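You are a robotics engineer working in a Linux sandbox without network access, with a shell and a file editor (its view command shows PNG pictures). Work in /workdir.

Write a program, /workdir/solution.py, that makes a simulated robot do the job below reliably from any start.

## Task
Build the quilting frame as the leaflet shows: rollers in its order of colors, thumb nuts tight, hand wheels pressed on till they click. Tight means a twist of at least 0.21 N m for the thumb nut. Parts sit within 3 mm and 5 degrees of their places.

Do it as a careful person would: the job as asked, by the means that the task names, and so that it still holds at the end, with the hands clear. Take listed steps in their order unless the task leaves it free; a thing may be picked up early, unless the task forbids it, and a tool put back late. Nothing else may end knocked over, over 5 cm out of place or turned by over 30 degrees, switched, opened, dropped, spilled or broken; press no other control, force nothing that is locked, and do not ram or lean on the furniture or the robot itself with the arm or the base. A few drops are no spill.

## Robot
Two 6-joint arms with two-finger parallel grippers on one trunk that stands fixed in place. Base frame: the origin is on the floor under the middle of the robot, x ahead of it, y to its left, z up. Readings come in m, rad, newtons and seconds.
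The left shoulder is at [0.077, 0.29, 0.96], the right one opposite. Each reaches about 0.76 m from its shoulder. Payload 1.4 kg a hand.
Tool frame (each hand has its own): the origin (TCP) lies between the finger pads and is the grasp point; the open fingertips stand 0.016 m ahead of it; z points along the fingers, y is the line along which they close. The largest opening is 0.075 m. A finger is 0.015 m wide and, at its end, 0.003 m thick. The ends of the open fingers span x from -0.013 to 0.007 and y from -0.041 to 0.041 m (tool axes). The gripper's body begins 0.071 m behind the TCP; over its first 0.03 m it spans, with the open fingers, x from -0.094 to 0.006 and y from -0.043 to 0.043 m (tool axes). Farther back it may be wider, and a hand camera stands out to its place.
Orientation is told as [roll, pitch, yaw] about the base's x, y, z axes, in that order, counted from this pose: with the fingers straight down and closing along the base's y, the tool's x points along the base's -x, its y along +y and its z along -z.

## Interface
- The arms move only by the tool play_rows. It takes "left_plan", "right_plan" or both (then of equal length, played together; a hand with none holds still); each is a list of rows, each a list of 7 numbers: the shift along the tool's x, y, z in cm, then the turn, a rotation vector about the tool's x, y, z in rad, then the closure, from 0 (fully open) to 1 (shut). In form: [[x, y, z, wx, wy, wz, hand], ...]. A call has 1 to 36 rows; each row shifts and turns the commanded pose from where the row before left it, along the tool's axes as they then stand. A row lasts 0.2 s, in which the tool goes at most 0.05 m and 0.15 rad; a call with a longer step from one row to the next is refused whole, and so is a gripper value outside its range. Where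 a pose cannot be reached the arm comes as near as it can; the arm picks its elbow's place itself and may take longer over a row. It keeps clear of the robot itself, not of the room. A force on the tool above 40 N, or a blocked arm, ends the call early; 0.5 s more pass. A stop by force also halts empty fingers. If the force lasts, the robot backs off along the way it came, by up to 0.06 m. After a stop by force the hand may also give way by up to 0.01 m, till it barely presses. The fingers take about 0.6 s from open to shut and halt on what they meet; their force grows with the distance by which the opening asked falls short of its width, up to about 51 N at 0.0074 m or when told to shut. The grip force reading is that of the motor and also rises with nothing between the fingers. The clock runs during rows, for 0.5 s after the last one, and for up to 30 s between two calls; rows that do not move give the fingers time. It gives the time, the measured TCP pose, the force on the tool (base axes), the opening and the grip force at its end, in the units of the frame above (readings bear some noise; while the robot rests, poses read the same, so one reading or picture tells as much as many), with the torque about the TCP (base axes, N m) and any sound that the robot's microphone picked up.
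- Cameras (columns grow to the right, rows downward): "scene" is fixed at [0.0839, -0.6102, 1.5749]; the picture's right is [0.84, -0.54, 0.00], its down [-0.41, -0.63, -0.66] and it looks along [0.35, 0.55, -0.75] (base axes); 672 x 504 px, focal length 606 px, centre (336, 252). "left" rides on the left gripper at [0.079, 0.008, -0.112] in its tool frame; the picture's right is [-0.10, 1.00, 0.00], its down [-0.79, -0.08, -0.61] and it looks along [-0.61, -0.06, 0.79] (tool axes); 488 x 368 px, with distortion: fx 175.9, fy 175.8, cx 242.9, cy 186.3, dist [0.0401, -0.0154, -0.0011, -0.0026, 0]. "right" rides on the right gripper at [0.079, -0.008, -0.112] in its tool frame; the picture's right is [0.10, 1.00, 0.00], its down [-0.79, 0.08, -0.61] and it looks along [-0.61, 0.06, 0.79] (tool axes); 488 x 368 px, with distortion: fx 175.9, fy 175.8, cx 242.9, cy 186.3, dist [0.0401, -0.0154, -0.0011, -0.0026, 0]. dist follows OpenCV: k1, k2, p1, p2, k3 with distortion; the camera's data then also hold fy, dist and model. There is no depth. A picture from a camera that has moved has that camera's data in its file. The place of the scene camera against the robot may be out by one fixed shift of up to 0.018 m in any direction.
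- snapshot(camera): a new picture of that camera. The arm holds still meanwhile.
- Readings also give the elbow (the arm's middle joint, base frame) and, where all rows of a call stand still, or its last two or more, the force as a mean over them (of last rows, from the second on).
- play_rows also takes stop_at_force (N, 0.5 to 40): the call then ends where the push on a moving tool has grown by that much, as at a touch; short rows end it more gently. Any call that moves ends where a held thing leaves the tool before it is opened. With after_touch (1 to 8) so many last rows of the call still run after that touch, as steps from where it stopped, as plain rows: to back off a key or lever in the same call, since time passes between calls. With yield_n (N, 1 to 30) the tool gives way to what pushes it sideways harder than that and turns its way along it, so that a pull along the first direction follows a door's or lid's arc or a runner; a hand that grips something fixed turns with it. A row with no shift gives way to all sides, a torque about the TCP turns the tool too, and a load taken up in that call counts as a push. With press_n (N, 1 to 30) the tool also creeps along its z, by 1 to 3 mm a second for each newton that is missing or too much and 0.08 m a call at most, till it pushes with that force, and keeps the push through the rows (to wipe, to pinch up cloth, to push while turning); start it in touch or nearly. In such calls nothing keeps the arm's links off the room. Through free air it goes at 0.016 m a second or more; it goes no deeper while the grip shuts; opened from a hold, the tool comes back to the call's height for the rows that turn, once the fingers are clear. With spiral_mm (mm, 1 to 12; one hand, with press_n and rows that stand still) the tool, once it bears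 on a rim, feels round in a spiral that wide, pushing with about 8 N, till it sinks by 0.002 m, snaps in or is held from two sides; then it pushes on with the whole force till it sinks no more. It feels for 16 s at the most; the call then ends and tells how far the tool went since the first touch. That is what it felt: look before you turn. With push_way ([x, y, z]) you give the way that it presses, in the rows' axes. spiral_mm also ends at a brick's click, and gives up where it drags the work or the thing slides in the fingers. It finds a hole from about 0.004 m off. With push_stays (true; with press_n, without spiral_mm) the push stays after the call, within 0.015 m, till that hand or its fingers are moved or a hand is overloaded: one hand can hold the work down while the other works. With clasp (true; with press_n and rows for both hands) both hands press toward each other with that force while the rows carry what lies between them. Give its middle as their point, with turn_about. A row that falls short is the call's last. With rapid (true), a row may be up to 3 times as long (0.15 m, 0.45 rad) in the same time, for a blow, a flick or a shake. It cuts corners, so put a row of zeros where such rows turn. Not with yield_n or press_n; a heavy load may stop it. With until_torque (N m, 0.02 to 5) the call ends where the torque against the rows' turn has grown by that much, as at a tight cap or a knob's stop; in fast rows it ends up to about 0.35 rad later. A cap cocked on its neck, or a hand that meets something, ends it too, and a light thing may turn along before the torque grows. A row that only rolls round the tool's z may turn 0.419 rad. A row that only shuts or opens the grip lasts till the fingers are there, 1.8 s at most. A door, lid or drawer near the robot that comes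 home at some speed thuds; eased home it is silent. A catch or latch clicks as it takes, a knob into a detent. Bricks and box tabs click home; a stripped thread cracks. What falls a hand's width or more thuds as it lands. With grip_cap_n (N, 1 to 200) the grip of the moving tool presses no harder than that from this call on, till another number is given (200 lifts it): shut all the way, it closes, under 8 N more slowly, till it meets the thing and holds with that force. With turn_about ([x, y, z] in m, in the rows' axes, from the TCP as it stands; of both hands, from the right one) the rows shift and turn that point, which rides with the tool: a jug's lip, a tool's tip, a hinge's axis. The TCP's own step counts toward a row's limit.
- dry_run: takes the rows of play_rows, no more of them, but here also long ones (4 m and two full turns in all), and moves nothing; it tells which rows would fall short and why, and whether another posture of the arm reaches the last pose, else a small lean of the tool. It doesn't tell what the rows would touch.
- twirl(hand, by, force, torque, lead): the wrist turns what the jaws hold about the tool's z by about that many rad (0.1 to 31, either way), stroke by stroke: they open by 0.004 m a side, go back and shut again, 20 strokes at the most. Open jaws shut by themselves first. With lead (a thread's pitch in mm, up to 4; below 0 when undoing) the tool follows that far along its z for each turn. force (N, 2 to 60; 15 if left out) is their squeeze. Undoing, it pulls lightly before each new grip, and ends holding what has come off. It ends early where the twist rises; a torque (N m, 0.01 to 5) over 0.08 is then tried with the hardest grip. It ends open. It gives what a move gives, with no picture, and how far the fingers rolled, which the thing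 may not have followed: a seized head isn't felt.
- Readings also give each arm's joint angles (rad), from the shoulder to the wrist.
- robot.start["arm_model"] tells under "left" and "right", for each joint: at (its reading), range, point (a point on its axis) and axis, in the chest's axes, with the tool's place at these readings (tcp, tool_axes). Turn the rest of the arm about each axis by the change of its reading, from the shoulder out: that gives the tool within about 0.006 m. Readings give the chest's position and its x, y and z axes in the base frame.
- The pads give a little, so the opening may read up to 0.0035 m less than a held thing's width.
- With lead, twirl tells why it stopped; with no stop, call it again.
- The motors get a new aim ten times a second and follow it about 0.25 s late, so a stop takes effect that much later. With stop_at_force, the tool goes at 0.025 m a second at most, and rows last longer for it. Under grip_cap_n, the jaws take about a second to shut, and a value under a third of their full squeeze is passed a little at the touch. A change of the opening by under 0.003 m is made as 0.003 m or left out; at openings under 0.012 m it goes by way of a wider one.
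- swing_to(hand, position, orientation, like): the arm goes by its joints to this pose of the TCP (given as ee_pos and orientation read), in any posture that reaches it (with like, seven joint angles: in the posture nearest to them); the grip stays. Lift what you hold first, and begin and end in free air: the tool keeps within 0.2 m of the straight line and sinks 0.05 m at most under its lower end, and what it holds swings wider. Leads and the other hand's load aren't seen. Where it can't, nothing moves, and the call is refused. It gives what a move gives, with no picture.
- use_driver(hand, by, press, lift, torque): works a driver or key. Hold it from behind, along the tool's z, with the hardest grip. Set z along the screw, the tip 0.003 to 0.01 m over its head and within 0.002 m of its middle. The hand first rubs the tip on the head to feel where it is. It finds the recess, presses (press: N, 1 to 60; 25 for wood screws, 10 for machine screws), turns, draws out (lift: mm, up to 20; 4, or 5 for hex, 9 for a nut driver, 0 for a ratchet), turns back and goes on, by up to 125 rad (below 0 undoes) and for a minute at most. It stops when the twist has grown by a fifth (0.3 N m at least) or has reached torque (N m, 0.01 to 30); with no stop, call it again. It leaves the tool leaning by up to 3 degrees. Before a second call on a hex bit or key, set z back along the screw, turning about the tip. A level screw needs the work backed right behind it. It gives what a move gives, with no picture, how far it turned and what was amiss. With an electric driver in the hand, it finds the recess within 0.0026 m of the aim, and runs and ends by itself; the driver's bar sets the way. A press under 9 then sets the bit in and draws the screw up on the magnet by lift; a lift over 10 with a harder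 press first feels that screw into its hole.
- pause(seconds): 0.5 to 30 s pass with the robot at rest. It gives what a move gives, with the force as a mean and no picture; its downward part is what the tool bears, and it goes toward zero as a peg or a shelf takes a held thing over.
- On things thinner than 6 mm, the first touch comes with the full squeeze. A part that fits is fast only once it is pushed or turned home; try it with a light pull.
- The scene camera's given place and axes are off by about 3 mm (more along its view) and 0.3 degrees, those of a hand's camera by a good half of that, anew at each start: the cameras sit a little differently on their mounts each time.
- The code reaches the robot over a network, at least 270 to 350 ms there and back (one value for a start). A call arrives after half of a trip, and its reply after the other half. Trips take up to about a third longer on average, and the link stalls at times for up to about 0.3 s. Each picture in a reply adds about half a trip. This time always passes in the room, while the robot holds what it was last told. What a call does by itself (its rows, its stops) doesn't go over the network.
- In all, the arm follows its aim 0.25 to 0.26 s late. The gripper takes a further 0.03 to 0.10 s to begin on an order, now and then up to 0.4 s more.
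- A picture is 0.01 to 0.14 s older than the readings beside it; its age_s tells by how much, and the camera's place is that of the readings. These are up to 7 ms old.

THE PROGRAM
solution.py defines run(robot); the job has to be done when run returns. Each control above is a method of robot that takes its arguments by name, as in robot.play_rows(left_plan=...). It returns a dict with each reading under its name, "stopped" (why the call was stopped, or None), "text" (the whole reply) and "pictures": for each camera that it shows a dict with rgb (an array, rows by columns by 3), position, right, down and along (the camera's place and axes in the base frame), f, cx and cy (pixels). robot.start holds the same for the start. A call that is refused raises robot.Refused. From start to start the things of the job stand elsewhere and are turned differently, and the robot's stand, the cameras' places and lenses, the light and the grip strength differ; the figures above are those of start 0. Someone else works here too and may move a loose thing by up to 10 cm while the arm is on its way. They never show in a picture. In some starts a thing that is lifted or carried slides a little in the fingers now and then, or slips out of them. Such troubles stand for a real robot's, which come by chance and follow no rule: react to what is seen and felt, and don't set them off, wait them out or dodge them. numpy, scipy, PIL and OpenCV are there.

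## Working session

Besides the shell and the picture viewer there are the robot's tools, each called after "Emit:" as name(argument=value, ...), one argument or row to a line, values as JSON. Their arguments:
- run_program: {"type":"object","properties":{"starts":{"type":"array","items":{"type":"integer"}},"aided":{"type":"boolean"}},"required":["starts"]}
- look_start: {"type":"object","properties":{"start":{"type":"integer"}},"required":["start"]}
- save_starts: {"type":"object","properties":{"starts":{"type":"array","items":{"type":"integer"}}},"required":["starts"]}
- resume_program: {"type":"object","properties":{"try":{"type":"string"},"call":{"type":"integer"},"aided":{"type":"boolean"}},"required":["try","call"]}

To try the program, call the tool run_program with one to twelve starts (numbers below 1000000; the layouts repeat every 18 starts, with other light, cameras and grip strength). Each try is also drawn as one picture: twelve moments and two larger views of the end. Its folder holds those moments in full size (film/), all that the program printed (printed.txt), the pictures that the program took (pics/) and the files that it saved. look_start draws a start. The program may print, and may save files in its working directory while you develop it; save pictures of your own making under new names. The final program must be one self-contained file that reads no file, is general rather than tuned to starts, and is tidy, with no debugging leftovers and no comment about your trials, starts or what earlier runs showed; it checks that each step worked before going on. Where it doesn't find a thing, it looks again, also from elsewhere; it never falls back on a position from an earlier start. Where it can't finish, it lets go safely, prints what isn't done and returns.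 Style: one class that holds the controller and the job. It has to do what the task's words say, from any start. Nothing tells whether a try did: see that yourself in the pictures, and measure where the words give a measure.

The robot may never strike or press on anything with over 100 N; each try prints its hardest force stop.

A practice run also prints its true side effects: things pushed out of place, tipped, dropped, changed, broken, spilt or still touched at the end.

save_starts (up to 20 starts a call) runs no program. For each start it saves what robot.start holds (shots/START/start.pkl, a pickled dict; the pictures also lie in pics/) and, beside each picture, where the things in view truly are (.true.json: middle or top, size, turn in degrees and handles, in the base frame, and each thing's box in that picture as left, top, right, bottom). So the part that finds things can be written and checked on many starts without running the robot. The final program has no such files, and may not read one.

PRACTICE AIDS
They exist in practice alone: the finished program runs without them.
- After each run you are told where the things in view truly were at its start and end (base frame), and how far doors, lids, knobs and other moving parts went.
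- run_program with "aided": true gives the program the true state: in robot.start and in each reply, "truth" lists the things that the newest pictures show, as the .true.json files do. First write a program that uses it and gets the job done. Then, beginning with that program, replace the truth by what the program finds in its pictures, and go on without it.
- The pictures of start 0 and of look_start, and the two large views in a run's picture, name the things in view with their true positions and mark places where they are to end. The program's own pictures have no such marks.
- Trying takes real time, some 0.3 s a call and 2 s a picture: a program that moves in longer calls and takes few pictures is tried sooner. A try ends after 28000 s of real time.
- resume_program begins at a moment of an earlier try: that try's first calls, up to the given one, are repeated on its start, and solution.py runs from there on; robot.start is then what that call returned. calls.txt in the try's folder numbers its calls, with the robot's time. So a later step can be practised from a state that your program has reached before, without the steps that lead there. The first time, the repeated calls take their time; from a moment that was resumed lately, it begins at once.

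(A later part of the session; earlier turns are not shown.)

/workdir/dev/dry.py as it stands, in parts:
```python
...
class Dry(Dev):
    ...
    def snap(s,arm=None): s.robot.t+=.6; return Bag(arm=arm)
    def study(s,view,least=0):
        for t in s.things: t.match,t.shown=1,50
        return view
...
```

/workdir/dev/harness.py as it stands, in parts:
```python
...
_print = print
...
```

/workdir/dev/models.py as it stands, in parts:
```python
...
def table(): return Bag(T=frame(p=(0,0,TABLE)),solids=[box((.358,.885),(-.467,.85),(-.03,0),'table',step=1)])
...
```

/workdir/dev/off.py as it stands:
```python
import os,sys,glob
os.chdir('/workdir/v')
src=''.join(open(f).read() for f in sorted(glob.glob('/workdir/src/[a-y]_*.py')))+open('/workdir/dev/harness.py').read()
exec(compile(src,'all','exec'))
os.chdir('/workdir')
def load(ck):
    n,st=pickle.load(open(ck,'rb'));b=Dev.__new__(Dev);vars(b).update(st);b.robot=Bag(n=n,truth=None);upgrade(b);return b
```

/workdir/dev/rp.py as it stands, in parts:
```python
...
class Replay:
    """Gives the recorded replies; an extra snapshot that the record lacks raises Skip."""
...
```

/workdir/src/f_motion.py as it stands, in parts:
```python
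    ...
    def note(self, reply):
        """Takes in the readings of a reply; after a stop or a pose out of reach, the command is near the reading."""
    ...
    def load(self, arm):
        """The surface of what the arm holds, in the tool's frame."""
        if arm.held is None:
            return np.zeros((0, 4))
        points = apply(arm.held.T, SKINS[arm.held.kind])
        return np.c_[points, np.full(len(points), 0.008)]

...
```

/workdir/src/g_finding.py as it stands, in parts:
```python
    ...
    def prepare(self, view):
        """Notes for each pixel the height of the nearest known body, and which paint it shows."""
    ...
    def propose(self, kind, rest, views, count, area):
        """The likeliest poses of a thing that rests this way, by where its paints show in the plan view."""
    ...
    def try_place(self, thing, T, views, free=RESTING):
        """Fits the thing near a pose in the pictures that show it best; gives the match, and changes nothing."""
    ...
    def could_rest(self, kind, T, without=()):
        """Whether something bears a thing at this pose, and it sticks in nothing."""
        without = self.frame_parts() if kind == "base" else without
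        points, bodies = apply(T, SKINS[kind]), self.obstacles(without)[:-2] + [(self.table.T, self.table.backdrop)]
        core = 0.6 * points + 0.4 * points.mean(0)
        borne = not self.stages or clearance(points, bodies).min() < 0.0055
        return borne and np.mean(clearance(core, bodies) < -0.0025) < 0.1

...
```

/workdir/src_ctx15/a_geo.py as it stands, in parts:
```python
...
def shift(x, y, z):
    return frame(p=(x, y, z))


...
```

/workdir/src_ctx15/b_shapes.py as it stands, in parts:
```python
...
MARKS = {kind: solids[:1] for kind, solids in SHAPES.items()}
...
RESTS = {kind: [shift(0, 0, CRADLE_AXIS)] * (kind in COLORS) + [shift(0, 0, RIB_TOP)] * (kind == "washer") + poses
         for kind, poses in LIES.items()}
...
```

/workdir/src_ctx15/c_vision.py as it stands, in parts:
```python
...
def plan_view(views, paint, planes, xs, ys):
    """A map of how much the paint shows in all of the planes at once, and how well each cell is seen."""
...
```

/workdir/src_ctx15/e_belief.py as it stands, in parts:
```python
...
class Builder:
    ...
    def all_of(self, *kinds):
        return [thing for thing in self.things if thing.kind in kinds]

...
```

View /workdir/v/a.png

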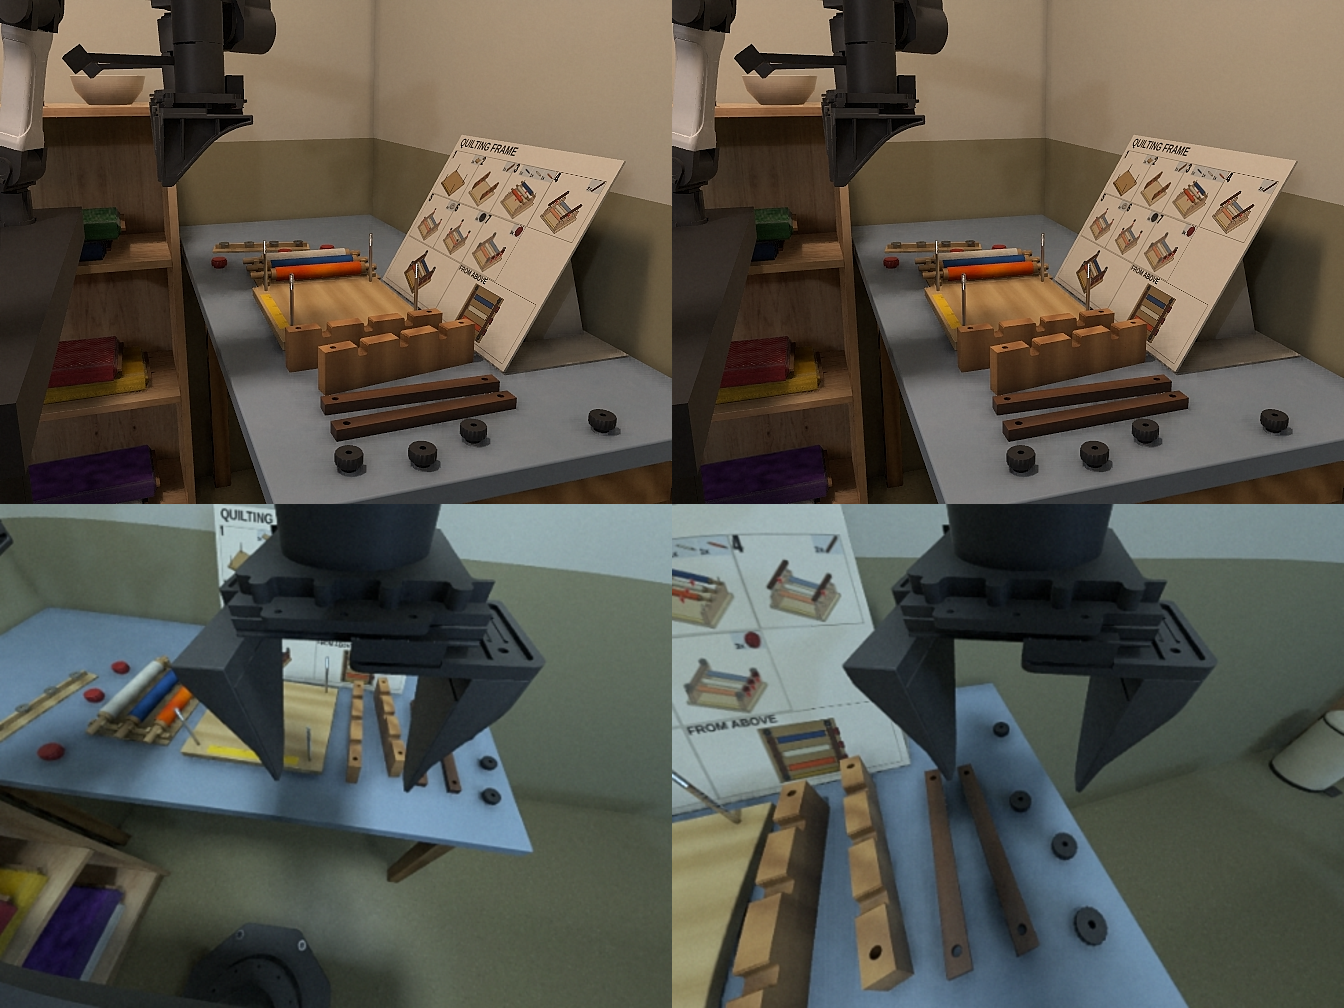

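```bash
cd /workdir; cat dev/rp.py; cat src/c_vision.py | sed -n 1,233p
```

```text
exec(open('/workdir/dev/off.py').read())
def pictures(run):
    rec=pickle.load(open(f'/workdir/runs/{run}/rec.pkl','rb'))
    files=[f for f in sorted(glob.glob(f'/workdir/runs/{run}/pics/*.png'),key=lambda f:int(os.path.basename(f).split('_')[0])) if not os.path.basename(f).startswith('000_')]
    snaps=[r for r in rec if r[1]=='snapshot']; assert len(snaps)<=len(files),(len(snaps),len(files))
    files=files[len(files)-len(snaps):]
    return rec,{r[0]:f for r,f in zip(snaps,files)}
def picture(f):
    p=json.load(open(f[:-4]+'.json')); p['rgb']=cv2.imread(f)[...,::-1]; return p
class Done(Exception): pass
class Replay:
    """Gives the recorded replies; an extra snapshot that the record lacks raises Skip."""
    def __init__(s,run,n,last=10**9): s.all,s.pics=pictures(run); s.by={r[0]:r for r in s.all}; s.n=n; s.truth=None; s.rec=[]; s.last=last; s.Refused=Done
    def next(s,name):
        s.n+=1
        if s.n>s.last or s.n not in s.by: raise Done()
        n,nm,kw,r=s.by[s.n]; assert nm==name,(s.n,nm,name)
        if r.get('truth'): s.truth=r['truth']
        return kw,dict(r)
    def snapshot(s,camera):
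        kw,r=s.next('snapshot'); assert kw['camera']==camera; r['pictures']={camera:picture(s.pics[s.n])}; return r
    def play_rows(s,**k): return s.next('play_rows')[1]
# ---------------------------------------------------------------- pictures

def tone(rgb):
    """Log brightness and two log color ratios; differences of it do not depend on exposure or cast."""
    r, g, b = np.moveaxis(np.log(np.asarray(rgb, np.float32) + 6), -1, 0)
    return np.stack([(r + g + b) * 0.133, (r - g) * 1.2, (r + g) / 2 - b], -1)


TONES, SCATTER = np.array([paint or np.full((2, 3), np.nan) for paint in PAINTS.values()], np.float32).swapaxes(0, 1)


def make_view(picture):
    axes = Rotation.from_matrix(np.c_[picture["right"], picture["down"], picture["along"]]).as_matrix()
    rgb = np.asarray(picture["rgb"], np.float32)
    return Bag(T=frame(axes, picture["position"]), rgb=rgb, tone=tone(cv2.GaussianBlur(rgb, (0, 0), 0.7)),
               focal=np.array([picture["f"], picture.get("fy", picture["f"])]), size=np.array(rgb.shape[1::-1]),
               middle=np.array([picture["cx"], picture["cy"]]) - 0.5, dist=picture.get("dist", np.zeros(5)))


def distort(view, m):
    x, y = m[..., 0], m[..., 1]
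    k1, k2, p1, p2, k3 = view.dist
    r = x * x + y * y
    gain = 1 + r * (k1 + r * (k2 + r * k3))
    return np.stack([x * gain + 2 * p1 * x * y + p2 * (r + 2 * x * x),
                     y * gain + 2 * p2 * x * y + p1 * (r + 2 * y * y)], -1)


def project(view, P):
    """The pixels of points; far outside the picture for points that the lens does not take in."""
    Q = apply(inv(view.T), P)
    m = Q[..., :2] / np.maximum(Q[..., 2:], 1e-6)
    outside = norm(m)[..., None] > 1.85
    return np.where(outside, -1e3, distort(view, np.where(outside, 0, m)) * view.focal + view.middle)


def rays(view, pixels):
    seen = (pixels - view.middle) / view.focal
    m = seen
    for _ in range(4):
        m = m + seen - distort(view, m)
    return unit(np.concatenate([m, np.ones_like(m[..., :1])], -1)) @ view.T[:3, :3].T


def in_picture(view, pixels, border=4):
    return np.all((pixels > border) & (pixels < view.size - 1 - border), -1)


def cast(eye, ways, bodies):
    """For each ray the depth, body, paint and normal of the first solid it meets; bodies are (pose, solids)."""
    depth, normal = np.full(len(ways), 9.0), np.zeros((len(ways), 3))
    body, paint = np.full(len(ways), -1), np.full(len(ways), PAINT["unknown"])
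    for i, (T, solids) in enumerate(bodies):
        origin, local = (eye - T[:3, 3]) @ T[:3, :3], ways @ T[:3, :3]
        for solid in solids:
            centre = solid.centre - origin
            along = local @ centre
            near = np.flatnonzero((centre @ centre - along ** 2 < solid.radius ** 2) & (along - solid.radius < depth))
            if not len(near):
                continue
            slope = local[near] @ solid.planes[:, :3].T + 1e-12
            cross = -(solid.planes[:, :3] @ origin + solid.planes[:, 3]) / slope
            entries = np.where(slope < 0, cross, -9)
            face, entry = entries.argmax(1), entries.max(1)
            hit = (entry < np.where(slope > 0, cross, 9).min(1)) & (entry > 0) & (entry < depth[near])
            near = near[hit]
            depth[near], body[near], paint[near] = entry[hit], i, solid.paint
            normal[near] = solid.planes[face[hit], :3] @ T[:3, :3].T
    return depth, body, paint, normal


def outline(solid, eye):
    """Samples of a solid's edges and of its silhouette as seen from the eye."""
    if solid.lathe is None:
        return solid.lines
    T, profile = solid.lathe
    z, r, _, dz, dr, _, length = np.tile(profile, (2, 1)).T
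    e = apply(inv(T), eye)
    cosine = (r - dr / dz * (z - e[2])) / max(np.hypot(e[0], e[1]), 1e-9)
    a = np.arctan2(e[1], e[0]) + np.repeat([1, -1], len(profile)) * np.arccos(np.clip(cosine, -1, 1))
    place = np.c_[r * np.cos(a), r * np.sin(a), z]
    way = unit(np.cross(np.c_[np.cos(a), np.sin(a), -dr / dz], place - e))
    return np.vstack([solid.lines, np.c_[apply(T, place), way @ T[:3, :3].T, length][np.abs(cosine) < 1]])


def sample_outline(view, T, solids, most):
    """A body's outline, thinned out evenly in the picture: point, normal in the picture and weight."""
    lines = np.vstack([outline(solid, apply(inv(T), view.T[:3, 3])) for solid in solids])
    P = apply(T, lines[:, :3])
    pixels = project(view, P)
    way = (project(view, P + 1e-4 * lines[:, 3:6] @ T[:3, :3].T) - pixels) / 1e-4
    length = np.minimum(norm(way) * lines[:, 6], 6) * in_picture(view, pixels)
    pitch = max(2, length.sum() / most)
    keep = np.diff(np.floor(np.r_[0, length.cumsum()] / pitch)) > 0
    return np.c_[lines[:, :3], P, unit(way)[:, ::-1] * (1, -1), np.full(len(P), min(pitch / 3, 1.5))][keep]


def visible_edges(view, bodies, count, most=500):
    """The edge samples that the picture should show of the first bodies, with the change of tone across each."""
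    samples = [sample_outline(view, T, solids, most) for T, solids in bodies[:count]]
    owner = np.repeat(np.arange(count), [len(rows) for rows in samples])
    local, P, across, weight = np.split(np.vstack(samples), [3, 6, 8], axis=1)
    probes = project(view, P) + np.array([-2.2, -0.5, 0.5, 2.2])[:, None, None] * across
    depth, body, paint, normal = (a.reshape(4, len(P), *a.shape[1:])
                                  for a in cast(view.T[:3, 3], rays(view, probes).reshape(-1, 3), bodies))

    def alike(a, b):
        smooth = (np.sum(normal[a] * normal[b], 1) > 0.5) | np.isin(paint[a], (PAINT["steel"], PAINT["unknown"]))
        return (paint[a] == paint[b]) & smooth

    far = norm(P - view.T[:3, 3])
    play = MM + 3 * far / view.focal[0]
    own = ((body[1:3] == owner) & (np.abs(depth[1:3] - far) < play)).any(0) & (depth[1:3].min(0) > far - play)
    change = TONES[paint[2]] - TONES[paint[1]]
    change[:, 0] += 0.22 * (normal[2, :, 2].clip(0) - normal[1, :, 2].clip(0))
    weight = weight[:, 0] * np.where(alike(0, 1) & alike(2, 3), 1, 0.3) * np.where(paint[1] == paint[2], 0.4, 1)
    edges = Bag(owner=owner, local=local, across=across, change=np.nan_to_num(change), weight=weight)
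    return subset(edges, own & ~alike(1, 2) & ~(paint == PAINT["robot"]).any(0))


def subset(edges, keep):
    return Bag(**{key: value[keep] for key, value in vars(edges).items()})


def profiles(image, edges, offsets):
    """The picture along each edge's normal."""
    grid = (edges.pixels[:, None] + offsets[:, None] * edges.across[:, None]).astype(np.float32)
    side = (edges.across[:, None, ::-1] * (0.7, -0.7)).astype(np.float32)
    return sum(cv2.remap(image, grid + k * side, None, cv2.INTER_CUBIC, borderMode=cv2.BORDER_REPLICATE)
               for k in (-1, 1)) / 2


def likeness(view, edges, offsets):
    """From 0 to 1: how well the picture shows each edge's change of tone at these evenly spaced offsets."""
    n = int(round(1 / (offsets[1] - offsets[0])))
    wide = profiles(view.tone, edges, offsets[0] - 1 + np.arange(len(offsets) + 2 * n) / n)
    step = wide[:, 2 * n:] - wide[:, :-2 * n]
    size, expected = norm(step), norm(edges.change)[:, None]
    along = np.einsum("ijk,ik->ij", step, unit(edges.change)).clip(0)
    strength = np.where(expected > 0.08, along ** 3 / (size ** 2 + 1e-9), 0.7 * size)
    return strength ** 2 / (strength ** 2 + (0.3 * expected).clip(0.07, 0.25) ** 2)


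def locate(view, edges, reach):
    """The offset in pixels of the nearest fitting edge from each sample, and how much to trust it."""
    offsets = np.arange(-reach - 0.5, reach + 0.51, 0.25)
    wide = profiles(view.rgb, edges, offsets[0] - 0.75 + np.arange(len(offsets) + 6) / 4)
    slope, like = norm(wide[:, 6:] - wide[:, :-6]), likeness(view, edges, offsets)
    peak = (slope[:, 1:-1] >= slope[:, :-2]) & (slope[:, 1:-1] > slope[:, 2:])
    merit = peak * (like * np.sqrt(slope) * np.exp(-(offsets / reach) ** 2))[:, 1:-1]
    i, j = np.arange(len(slope)), merit.argmax(1) + 1
    a, b, c = slope[i, j - 1], slope[i, j], slope[i, j + 1]
    offset = offsets[j] + 0.25 * np.clip(0.5 * (a - c) / np.minimum(a - 2 * b + c, -1e-6), -1, 1)
    return offset, (merit.max(1) > 0) * like[i, j] * b * b / (b * b + 100)


def place_edges(view, edges, poses):
    """Sets the samples' pixels for these poses of their bodies, and how a twist of its body moves each."""
    P = apply(poses[edges.owner], edges.local[:, None])[:, 0]
    edges.pixels = project(view, P)
    moved = project(view, P + 1e-5 * np.eye(3)[:, None]) - edges.pixels
    push = np.sum(moved * edges.across, -1).T.clip(-0.2, 0.2) / 1e-5
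    edges.lever = np.c_[push, np.cross(P, push)]


def search(view, edges, effect, rng, rounds=7, count=500):
    """The mix of modes, in standard deviations, that best lays the edges on the picture (cross-entropy search)."""
    reach = min(60, np.ceil(3 * np.sqrt(np.mean(np.sum(effect ** 2, 1))) + 2))
    offsets = np.arange(-reach, reach + 0.1, 0.5)
    like = likeness(view, edges, offsets).astype(np.float32)
    like[:, [0, -1]] = 0
    modes = effect.shape[1]
    mean, best, width = np.zeros(modes), np.zeros(modes), np.eye(modes)
    starts = np.arange(len(effect)) * len(offsets)
    for _ in range(rounds):
        blur = max(0.6, 0.6 * np.sqrt(np.average(np.sum((effect @ width) ** 2, 1), weights=edges.weight)))
        soft = cv2.GaussianBlur(like, (2 * int(3 * blur) + 1, 1), blur).ravel()
        tries = np.vstack([best, mean + rng.standard_normal((count, modes)) @ width.T])
        cells = (2 * (tries @ effect.T + reach) + 0.5).clip(0, len(offsets) - 1).astype(int)
        merit = soft[starts + cells] @ edges.weight
        top = tries[np.argsort(0.003 * merit.max() * np.sum(tries ** 2, 1) - merit)[:count // 14]]
        best, mean = top[0], top.mean(0)
        width = np.linalg.cholesky(1.2 * np.atleast_2d(np.cov(top.T)) + 0.03 * width @ width.T)
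    return mean


def plane_pixels(view, T, xs, ys):
    """The pixels of a grid in the xy plane of T."""
    grid = np.stack([*np.meshgrid(xs, ys, indexing="ij"), np.zeros((len(xs), len(ys)))], -1)
    return project(view, apply(T, grid)).astype(np.float32)


def paint_shares(view):
    """For each paint, how much each pixel looks like it; the bluest wide patch before the robot is the table."""
    pixels = plane_pixels(view, shift(0, 0, TABLE), np.arange(0.1, 0.9, 0.008), np.arange(-0.8, 0.8, 0.008))
    columns, rows = pixels[in_picture(view, pixels)].astype(int).T
    tones = view.tone[rows, columns][view.cover[rows, columns] <= TABLE + MM]
    warmth, levels = tones[:, 1] + tones[:, 2], np.arange(-0.45, 0.25, 0.01)
    counts = (np.abs(warmth - levels[:, None]) < 0.03).sum(1)
    if counts.max() < 20:
        return np.zeros((len(PAINTS),) + view.cover.shape, np.uint8)
    level = levels[np.argmax(counts > 0.3 * counts.max())] + 0.03
    relative = view.tone - np.median(tones[np.abs(warmth - level) < 0.06], 0)
    fits = np.nan_to_num([(1 + np.sum(((relative - mean) / sigma) ** 2, -1) / 6) ** -4
                          for mean, sigma in zip(TONES, SCATTER)])
    fits[[PAINT["zinc"], PAINT["white"]]] = fits[PAINT["zinc"]] + fits[PAINT["white"]]
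    return np.uint8(255 * fits / (fits.sum(0) - fits[PAINT["zinc"]] + 0.02))


def plan_view(views, paint, planes, xs, ys):
    """A map of how much the paint shows in all of the planes at once, and how well each cell is seen."""
    total, weights = np.zeros((2, len(xs), len(ys)), np.float32)
    for view in views:
        share, weight = 1, 1 / norm(view.T[:3, 3] - apply(planes[0], (xs.mean(), ys.mean(), 0))) * view.focal[0] / 500
        for T in planes:
            pixels = plane_pixels(view, T, xs, ys)
            cover = cv2.remap(view.cover, pixels, None, cv2.INTER_NEAREST, borderValue=9)
            weight = weight * (cover <= T[2, 3] + MM / 4 + T[2, 0] * xs[:, None] + T[2, 1] * ys)
            share = np.minimum(share, cv2.remap(view.shares[paint], pixels, None, cv2.INTER_LINEAR) / np.float32(255))
        total, weights = total + weight * share, weights + weight
    return (total / (weights + 1e-6)).astype(np.float32), weights


def stencil(corners, cell):
    """A kernel that gives the mean inside the corners' outline less the mean of a band around it."""
    half = int(np.abs(corners[:, :2]).max() / cell) + 6
    inside = np.zeros((2 * half + 1,) * 2, np.uint8)
    polygon = cv2.convexHull(np.rint((corners[:, 1::-1] / cell + half) * 16).astype(np.int32))
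    cv2.fillConvexPoly(inside, polygon, 1, shift=4)
    band = cv2.dilate(inside, cv2.getStructuringElement(cv2.MORPH_ELLIPSE, (9, 9))) - inside
    return (inside / inside.sum() - 0.7 * band / band.sum()).astype(np.float32)
```

```bash
cd /workdir; cat > dev/q57.py <<'E'
exec(open('/workdir/dev/rp.py').read())
# q57.py RUN ck kind first last : plan view of a kind's paint from the pictures between two calls
run, ck, kind, first, last = sys.argv[1:6]
b = load(f'runs/{run}/ck_{ck}.pkl'); b.robot = Replay(run, 0); b.save_views = False
views = []
for n in sorted(b.robot.pics):
    if int(first) <= n <= int(last):
        b.robot.n = n - 1; cam = b.robot.by[n][2]['camera']
        k = max(m for m in b.robot.by if m < n and b.robot.by[m][1] == 'play_rows') if n > 1 else None
        if k: Builder.note(b, dict(b.robot.by[k][3]))
        views.append(b.snap(b.arms.get(cam)))
for v in views: b.study(v)
for v in views: b.prepare(v)
xs, ys = np.arange(b.table.near - 0.04, b.table.near + 0.5, .002), np.arange(-0.56, 0.66, .002)
solid = MARKS[kind][0]; c = solid.corners; planes = [b.table.T @ shift(0, 0, c[:, 2].min() + p * np.ptp(c[:, 2])) for p in (.3, .8)]
ims = []
for vs in [views] + [[v] for v in views[:3] + views[-1:]]:
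    share, seen = plan_view(vs, solid.paint, planes, xs, ys); im = np.dstack([share * 255] * 3); im[seen == 0] = (0, 0, 90); ims.append(im[::-1, ::-1])
cv2.imwrite('v/a.png', np.vstack([np.hstack([ims[0], ims[1]]), np.hstack([ims[2], ims[3]]), np.hstack([ims[4], 0 * ims[4]])]))
for m, T in b.propose(kind, RESTS[kind][0], views, 10, None):
    t = [t for t in b.all_of(kind) if t.lost][0]; tr = b.try_place(t, T, views)
    _print('%.2f' % m, T[:3, 3], 'match %.2f shown %.0f' % (tr.match, tr.shown), tr.T[:3, 3], b.could_rest(kind, tr.T))
E
python3 dev/q57.py 034_start124 lost1010 nut 1011 1032 2>&1 | tail -14; grep -E "^\[10[1-5][0-9] " runs/034_start124/log.txt | cut -c1-150 | head -30
```

```text
[ WARN:0@7.552] global loadsave.cpp:1063 imwrite_ Unsupported depth image for selected encoder is fallbacked to CV_8U.
0.45 [0.383 0.548 0.74 ] match 0.02 shown 15 [0.383 0.548 0.74 ] True
0.45 [0.385 0.57  0.74 ] match 0.01 shown 17 [0.385 0.57  0.74 ] True
0.39 [0.381 0.528 0.74 ] match 0.00 shown 16 [0.381 0.528 0.74 ] True
0.39 [0.391 0.64  0.74 ] match 0.01 shown 40 [0.391 0.64  0.74 ] True
0.38 [0.389 0.616 0.74 ] match 0.00 shown 34 [0.389 0.616 0.74 ] True
0.38 [0.385 0.59  0.74 ] match 0.00 shown 13 [0.385 0.59  0.74 ] True
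0.35 [ 0.319 -0.04   0.74 ] match 0.16 shown 46 [ 0.319 -0.04   0.74 ] True
0.34 [0.349 0.196 0.74 ] match 0.26 shown 32 [0.349 0.196 0.74 ] True
0.33 [0.393 0.66  0.74 ] match 0.00 shown 45 [0.393 0.66  0.74 ] True
0.30 [ 0.787 -0.49   0.74 ] match 0.03 shown 55 [ 0.787 -0.49   0.74 ] True
[1010 t=2599 w=4144] look 1010 right jump [ 0.006 -0.408 -0.916  0.04   0.062 -0.051] ba7/136 or7/45 bl8/23 ch7/44 ch7/122 ra6/46 ra5/153 cr7/31 wh6/2
[1010 t=2599 w=4144] CHECKPOINT k14
[1010 t=2599 w=4144] PUT nut [-0.093 -0.1    0.089]
[1010 t=2599 w=4144] CHECKPOINT lost1010
[1024 t=2632 w=4165] look 1012 right jump [ 0.372  0.103 -0.399 -0.01   0.119 -0.146] ba9/73 bl8/16 ch8/73 ra5/41 nu6/34 wa6/6
[1024 t=2632 w=4165] look 1014 right jump [-0.109  0.199 -0.007  0.161 -0.016  0.208] ba8/146 or9/95 bl9/106 ch8/35 ch8/98 ra7/61 ra7/126 cr8/58 wh8/1
[1024 t=2632 w=4166] look 1016 right jump [ 0.266 -0.631 -0.318  0.039  0.014 -0.077] ba7/203 or8/68 bl8/32 ch8/34 ch7/149 ra6/45 ra7/148 cr7/23 wh8/3
[1024 t=2632 w=4166] look 1019 left jump [-0.127  0.173  0.504 -0.055 -0.055 -0.059] ba6/165 or7/137 bl9/75 ch1/81 ch6/92 ra4/94 ra7/102 cr8/190 wh9/1
[1024 t=2632 w=4166] look 1021 left jump [-0.063  0.455 -0.493  0.014  0.006  0.104] ba5/105 or5/62 bl9/20 ch3/71 ch5/58 ra7/76 ra7/75 cr6/215 wh7/27 
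[1024 t=2632 w=4167] look 1023 left jump [ 0.14   0.029 -0.137 -0.079 -0.051 -0.084] ba3/37 ch5/27 cr7/179 st2/117 wh9/23 wh9/14
[1024 t=2632 w=4167] look 1024 scene jump [ 0.004 -0.002  0.006 -0.     0.001 -0.   ] ba3/102 or7/12 bl8/12 ch3/39 ch6/111 ra4/75 ra6/110 cr7/13 wh9/1
[1039 t=2694 w=4222] look 1027 right jump [ 0.253 -0.107 -0.277  0.032  0.013 -0.09 ] ba8/83 bl9/50 ch9/8 ch8/85 ra7/68 cr8/43 wh8/18 nu7/23 wa5/4
[1039 t=2694 w=4222] look 1029 right jump [-0.188  0.737 -0.568  0.105  0.075  0.128] ba9/148 or9/95 bl9/105 ch8/32 ch7/133 ra7/62 ra7/129 cr9/54 wh7/
[1039 t=2694 w=4223] look 1031 right jump [-0.298  0.492  0.562  0.01  -0.02   0.094] ba8/146 or8/139 bl8/77 ch9/44 ch6/86 ra7/93 ra6/110 cr9/41 wh6/1
[1039 t=2694 w=4223] look 1034 left jump [ 0.235  0.286  0.333  0.065 -0.049  0.058] ba5/156 or7/98 bl9/40 ch2/101 ch6/67 ra5/105 ra6/85 cr8/200 wh7/6
[1039 t=2694 w=4223] look 1036 left jump [ 0.064  0.945  0.429 -0.121 -0.055  0.178] ba3/103 or8/64 bl9/63 ch3/95 ch6/50 ra7/95 ra7/65 cr6/221 wh8/88 
[1039 t=2694 w=4223] look 1038 left jump [-0.199 -0.587 -0.056 -0.026  0.118 -0.098] cr6/183 st9/125 wh9/28 wh9/22
[1039 t=2694 w=4223] look 1039 scene jump [ 0.003  0.001  0.003 -0.     0.001  0.   ] ba4/102 or7/12 bl8/12 ch3/39 ch6/111 ra4/78 ra6/110 cr7/13 wh9/1
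[1054 t=2762 w=4299] look 1042 right jump [ 0.15  -0.187 -0.574 -0.092  0.048 -0.09 ] ba9/70 bl8/18 ch8/65 ra6/29 nu6/25 wa5/7
[1054 t=2762 w=4299] look 1044 right jump [-0.252  0.392  0.409  0.191 -0.074  0.049] ba9/133 or9/80 bl9/108 ch8/34 ch8/130 ra7/54 ra7/125 cr9/52 wh8/
[1054 t=2762 w=4300] look 1046 right jump [-0.23   0.323  0.18   0.037  0.019  0.073] ba7/141 or9/141 bl8/79 ch9/44 ch6/82 ra6/96 ra6/110 cr9/42 wh6/1
[1054 t=2762 w=4300] look 1049 left jump [-0.061 -0.569  0.53   0.002 -0.042  0.046] ba7/9 or8/201 bl9/119 ch2/66 ra6/30 ra6/88 cr8/157 wh8/153 st9/11
[1054 t=2762 w=4301] look 1051 left jump [0.267 0.674 0.668 0.017 0.009 0.05 ] ba2/105 or7/64 bl9/70 ch3/98 ch6/46 ra7/94 ra7/58 cr6/222 wh8/95 st8/88
[1054 t=2762 w=4301] look 1053 left jump [-0.19   0.032  0.282 -0.034  0.099 -0.042] cr8/158 st8/128 wh8/25 wh9/21
[1054 t=2762 w=4301] look 1054 scene jump [ 0.005 -0.001  0.004 -0.     0.001  0.   ] ba4/102 or7/12 bl8/12 ch3/39 ch6/111 ra4/77 ra6/110 cr8/12 wh9/1
[1054 t=2762 w=4352] FIND nut lost ['0.00/0.20', '0.00/0.20']
[1054 t=2762 w=4352]   truth nut belief-true [-399. -117. -829.] yaw 0.0 [0.399, 0.117, 0.837] 36.0 0 [0.829, 0.846]
[1054 t=2762 w=4352] PUT nut [-0.093 -0.1    0.089]
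[1054 t=2762 w=4352] CHECKPOINT lost1054
```

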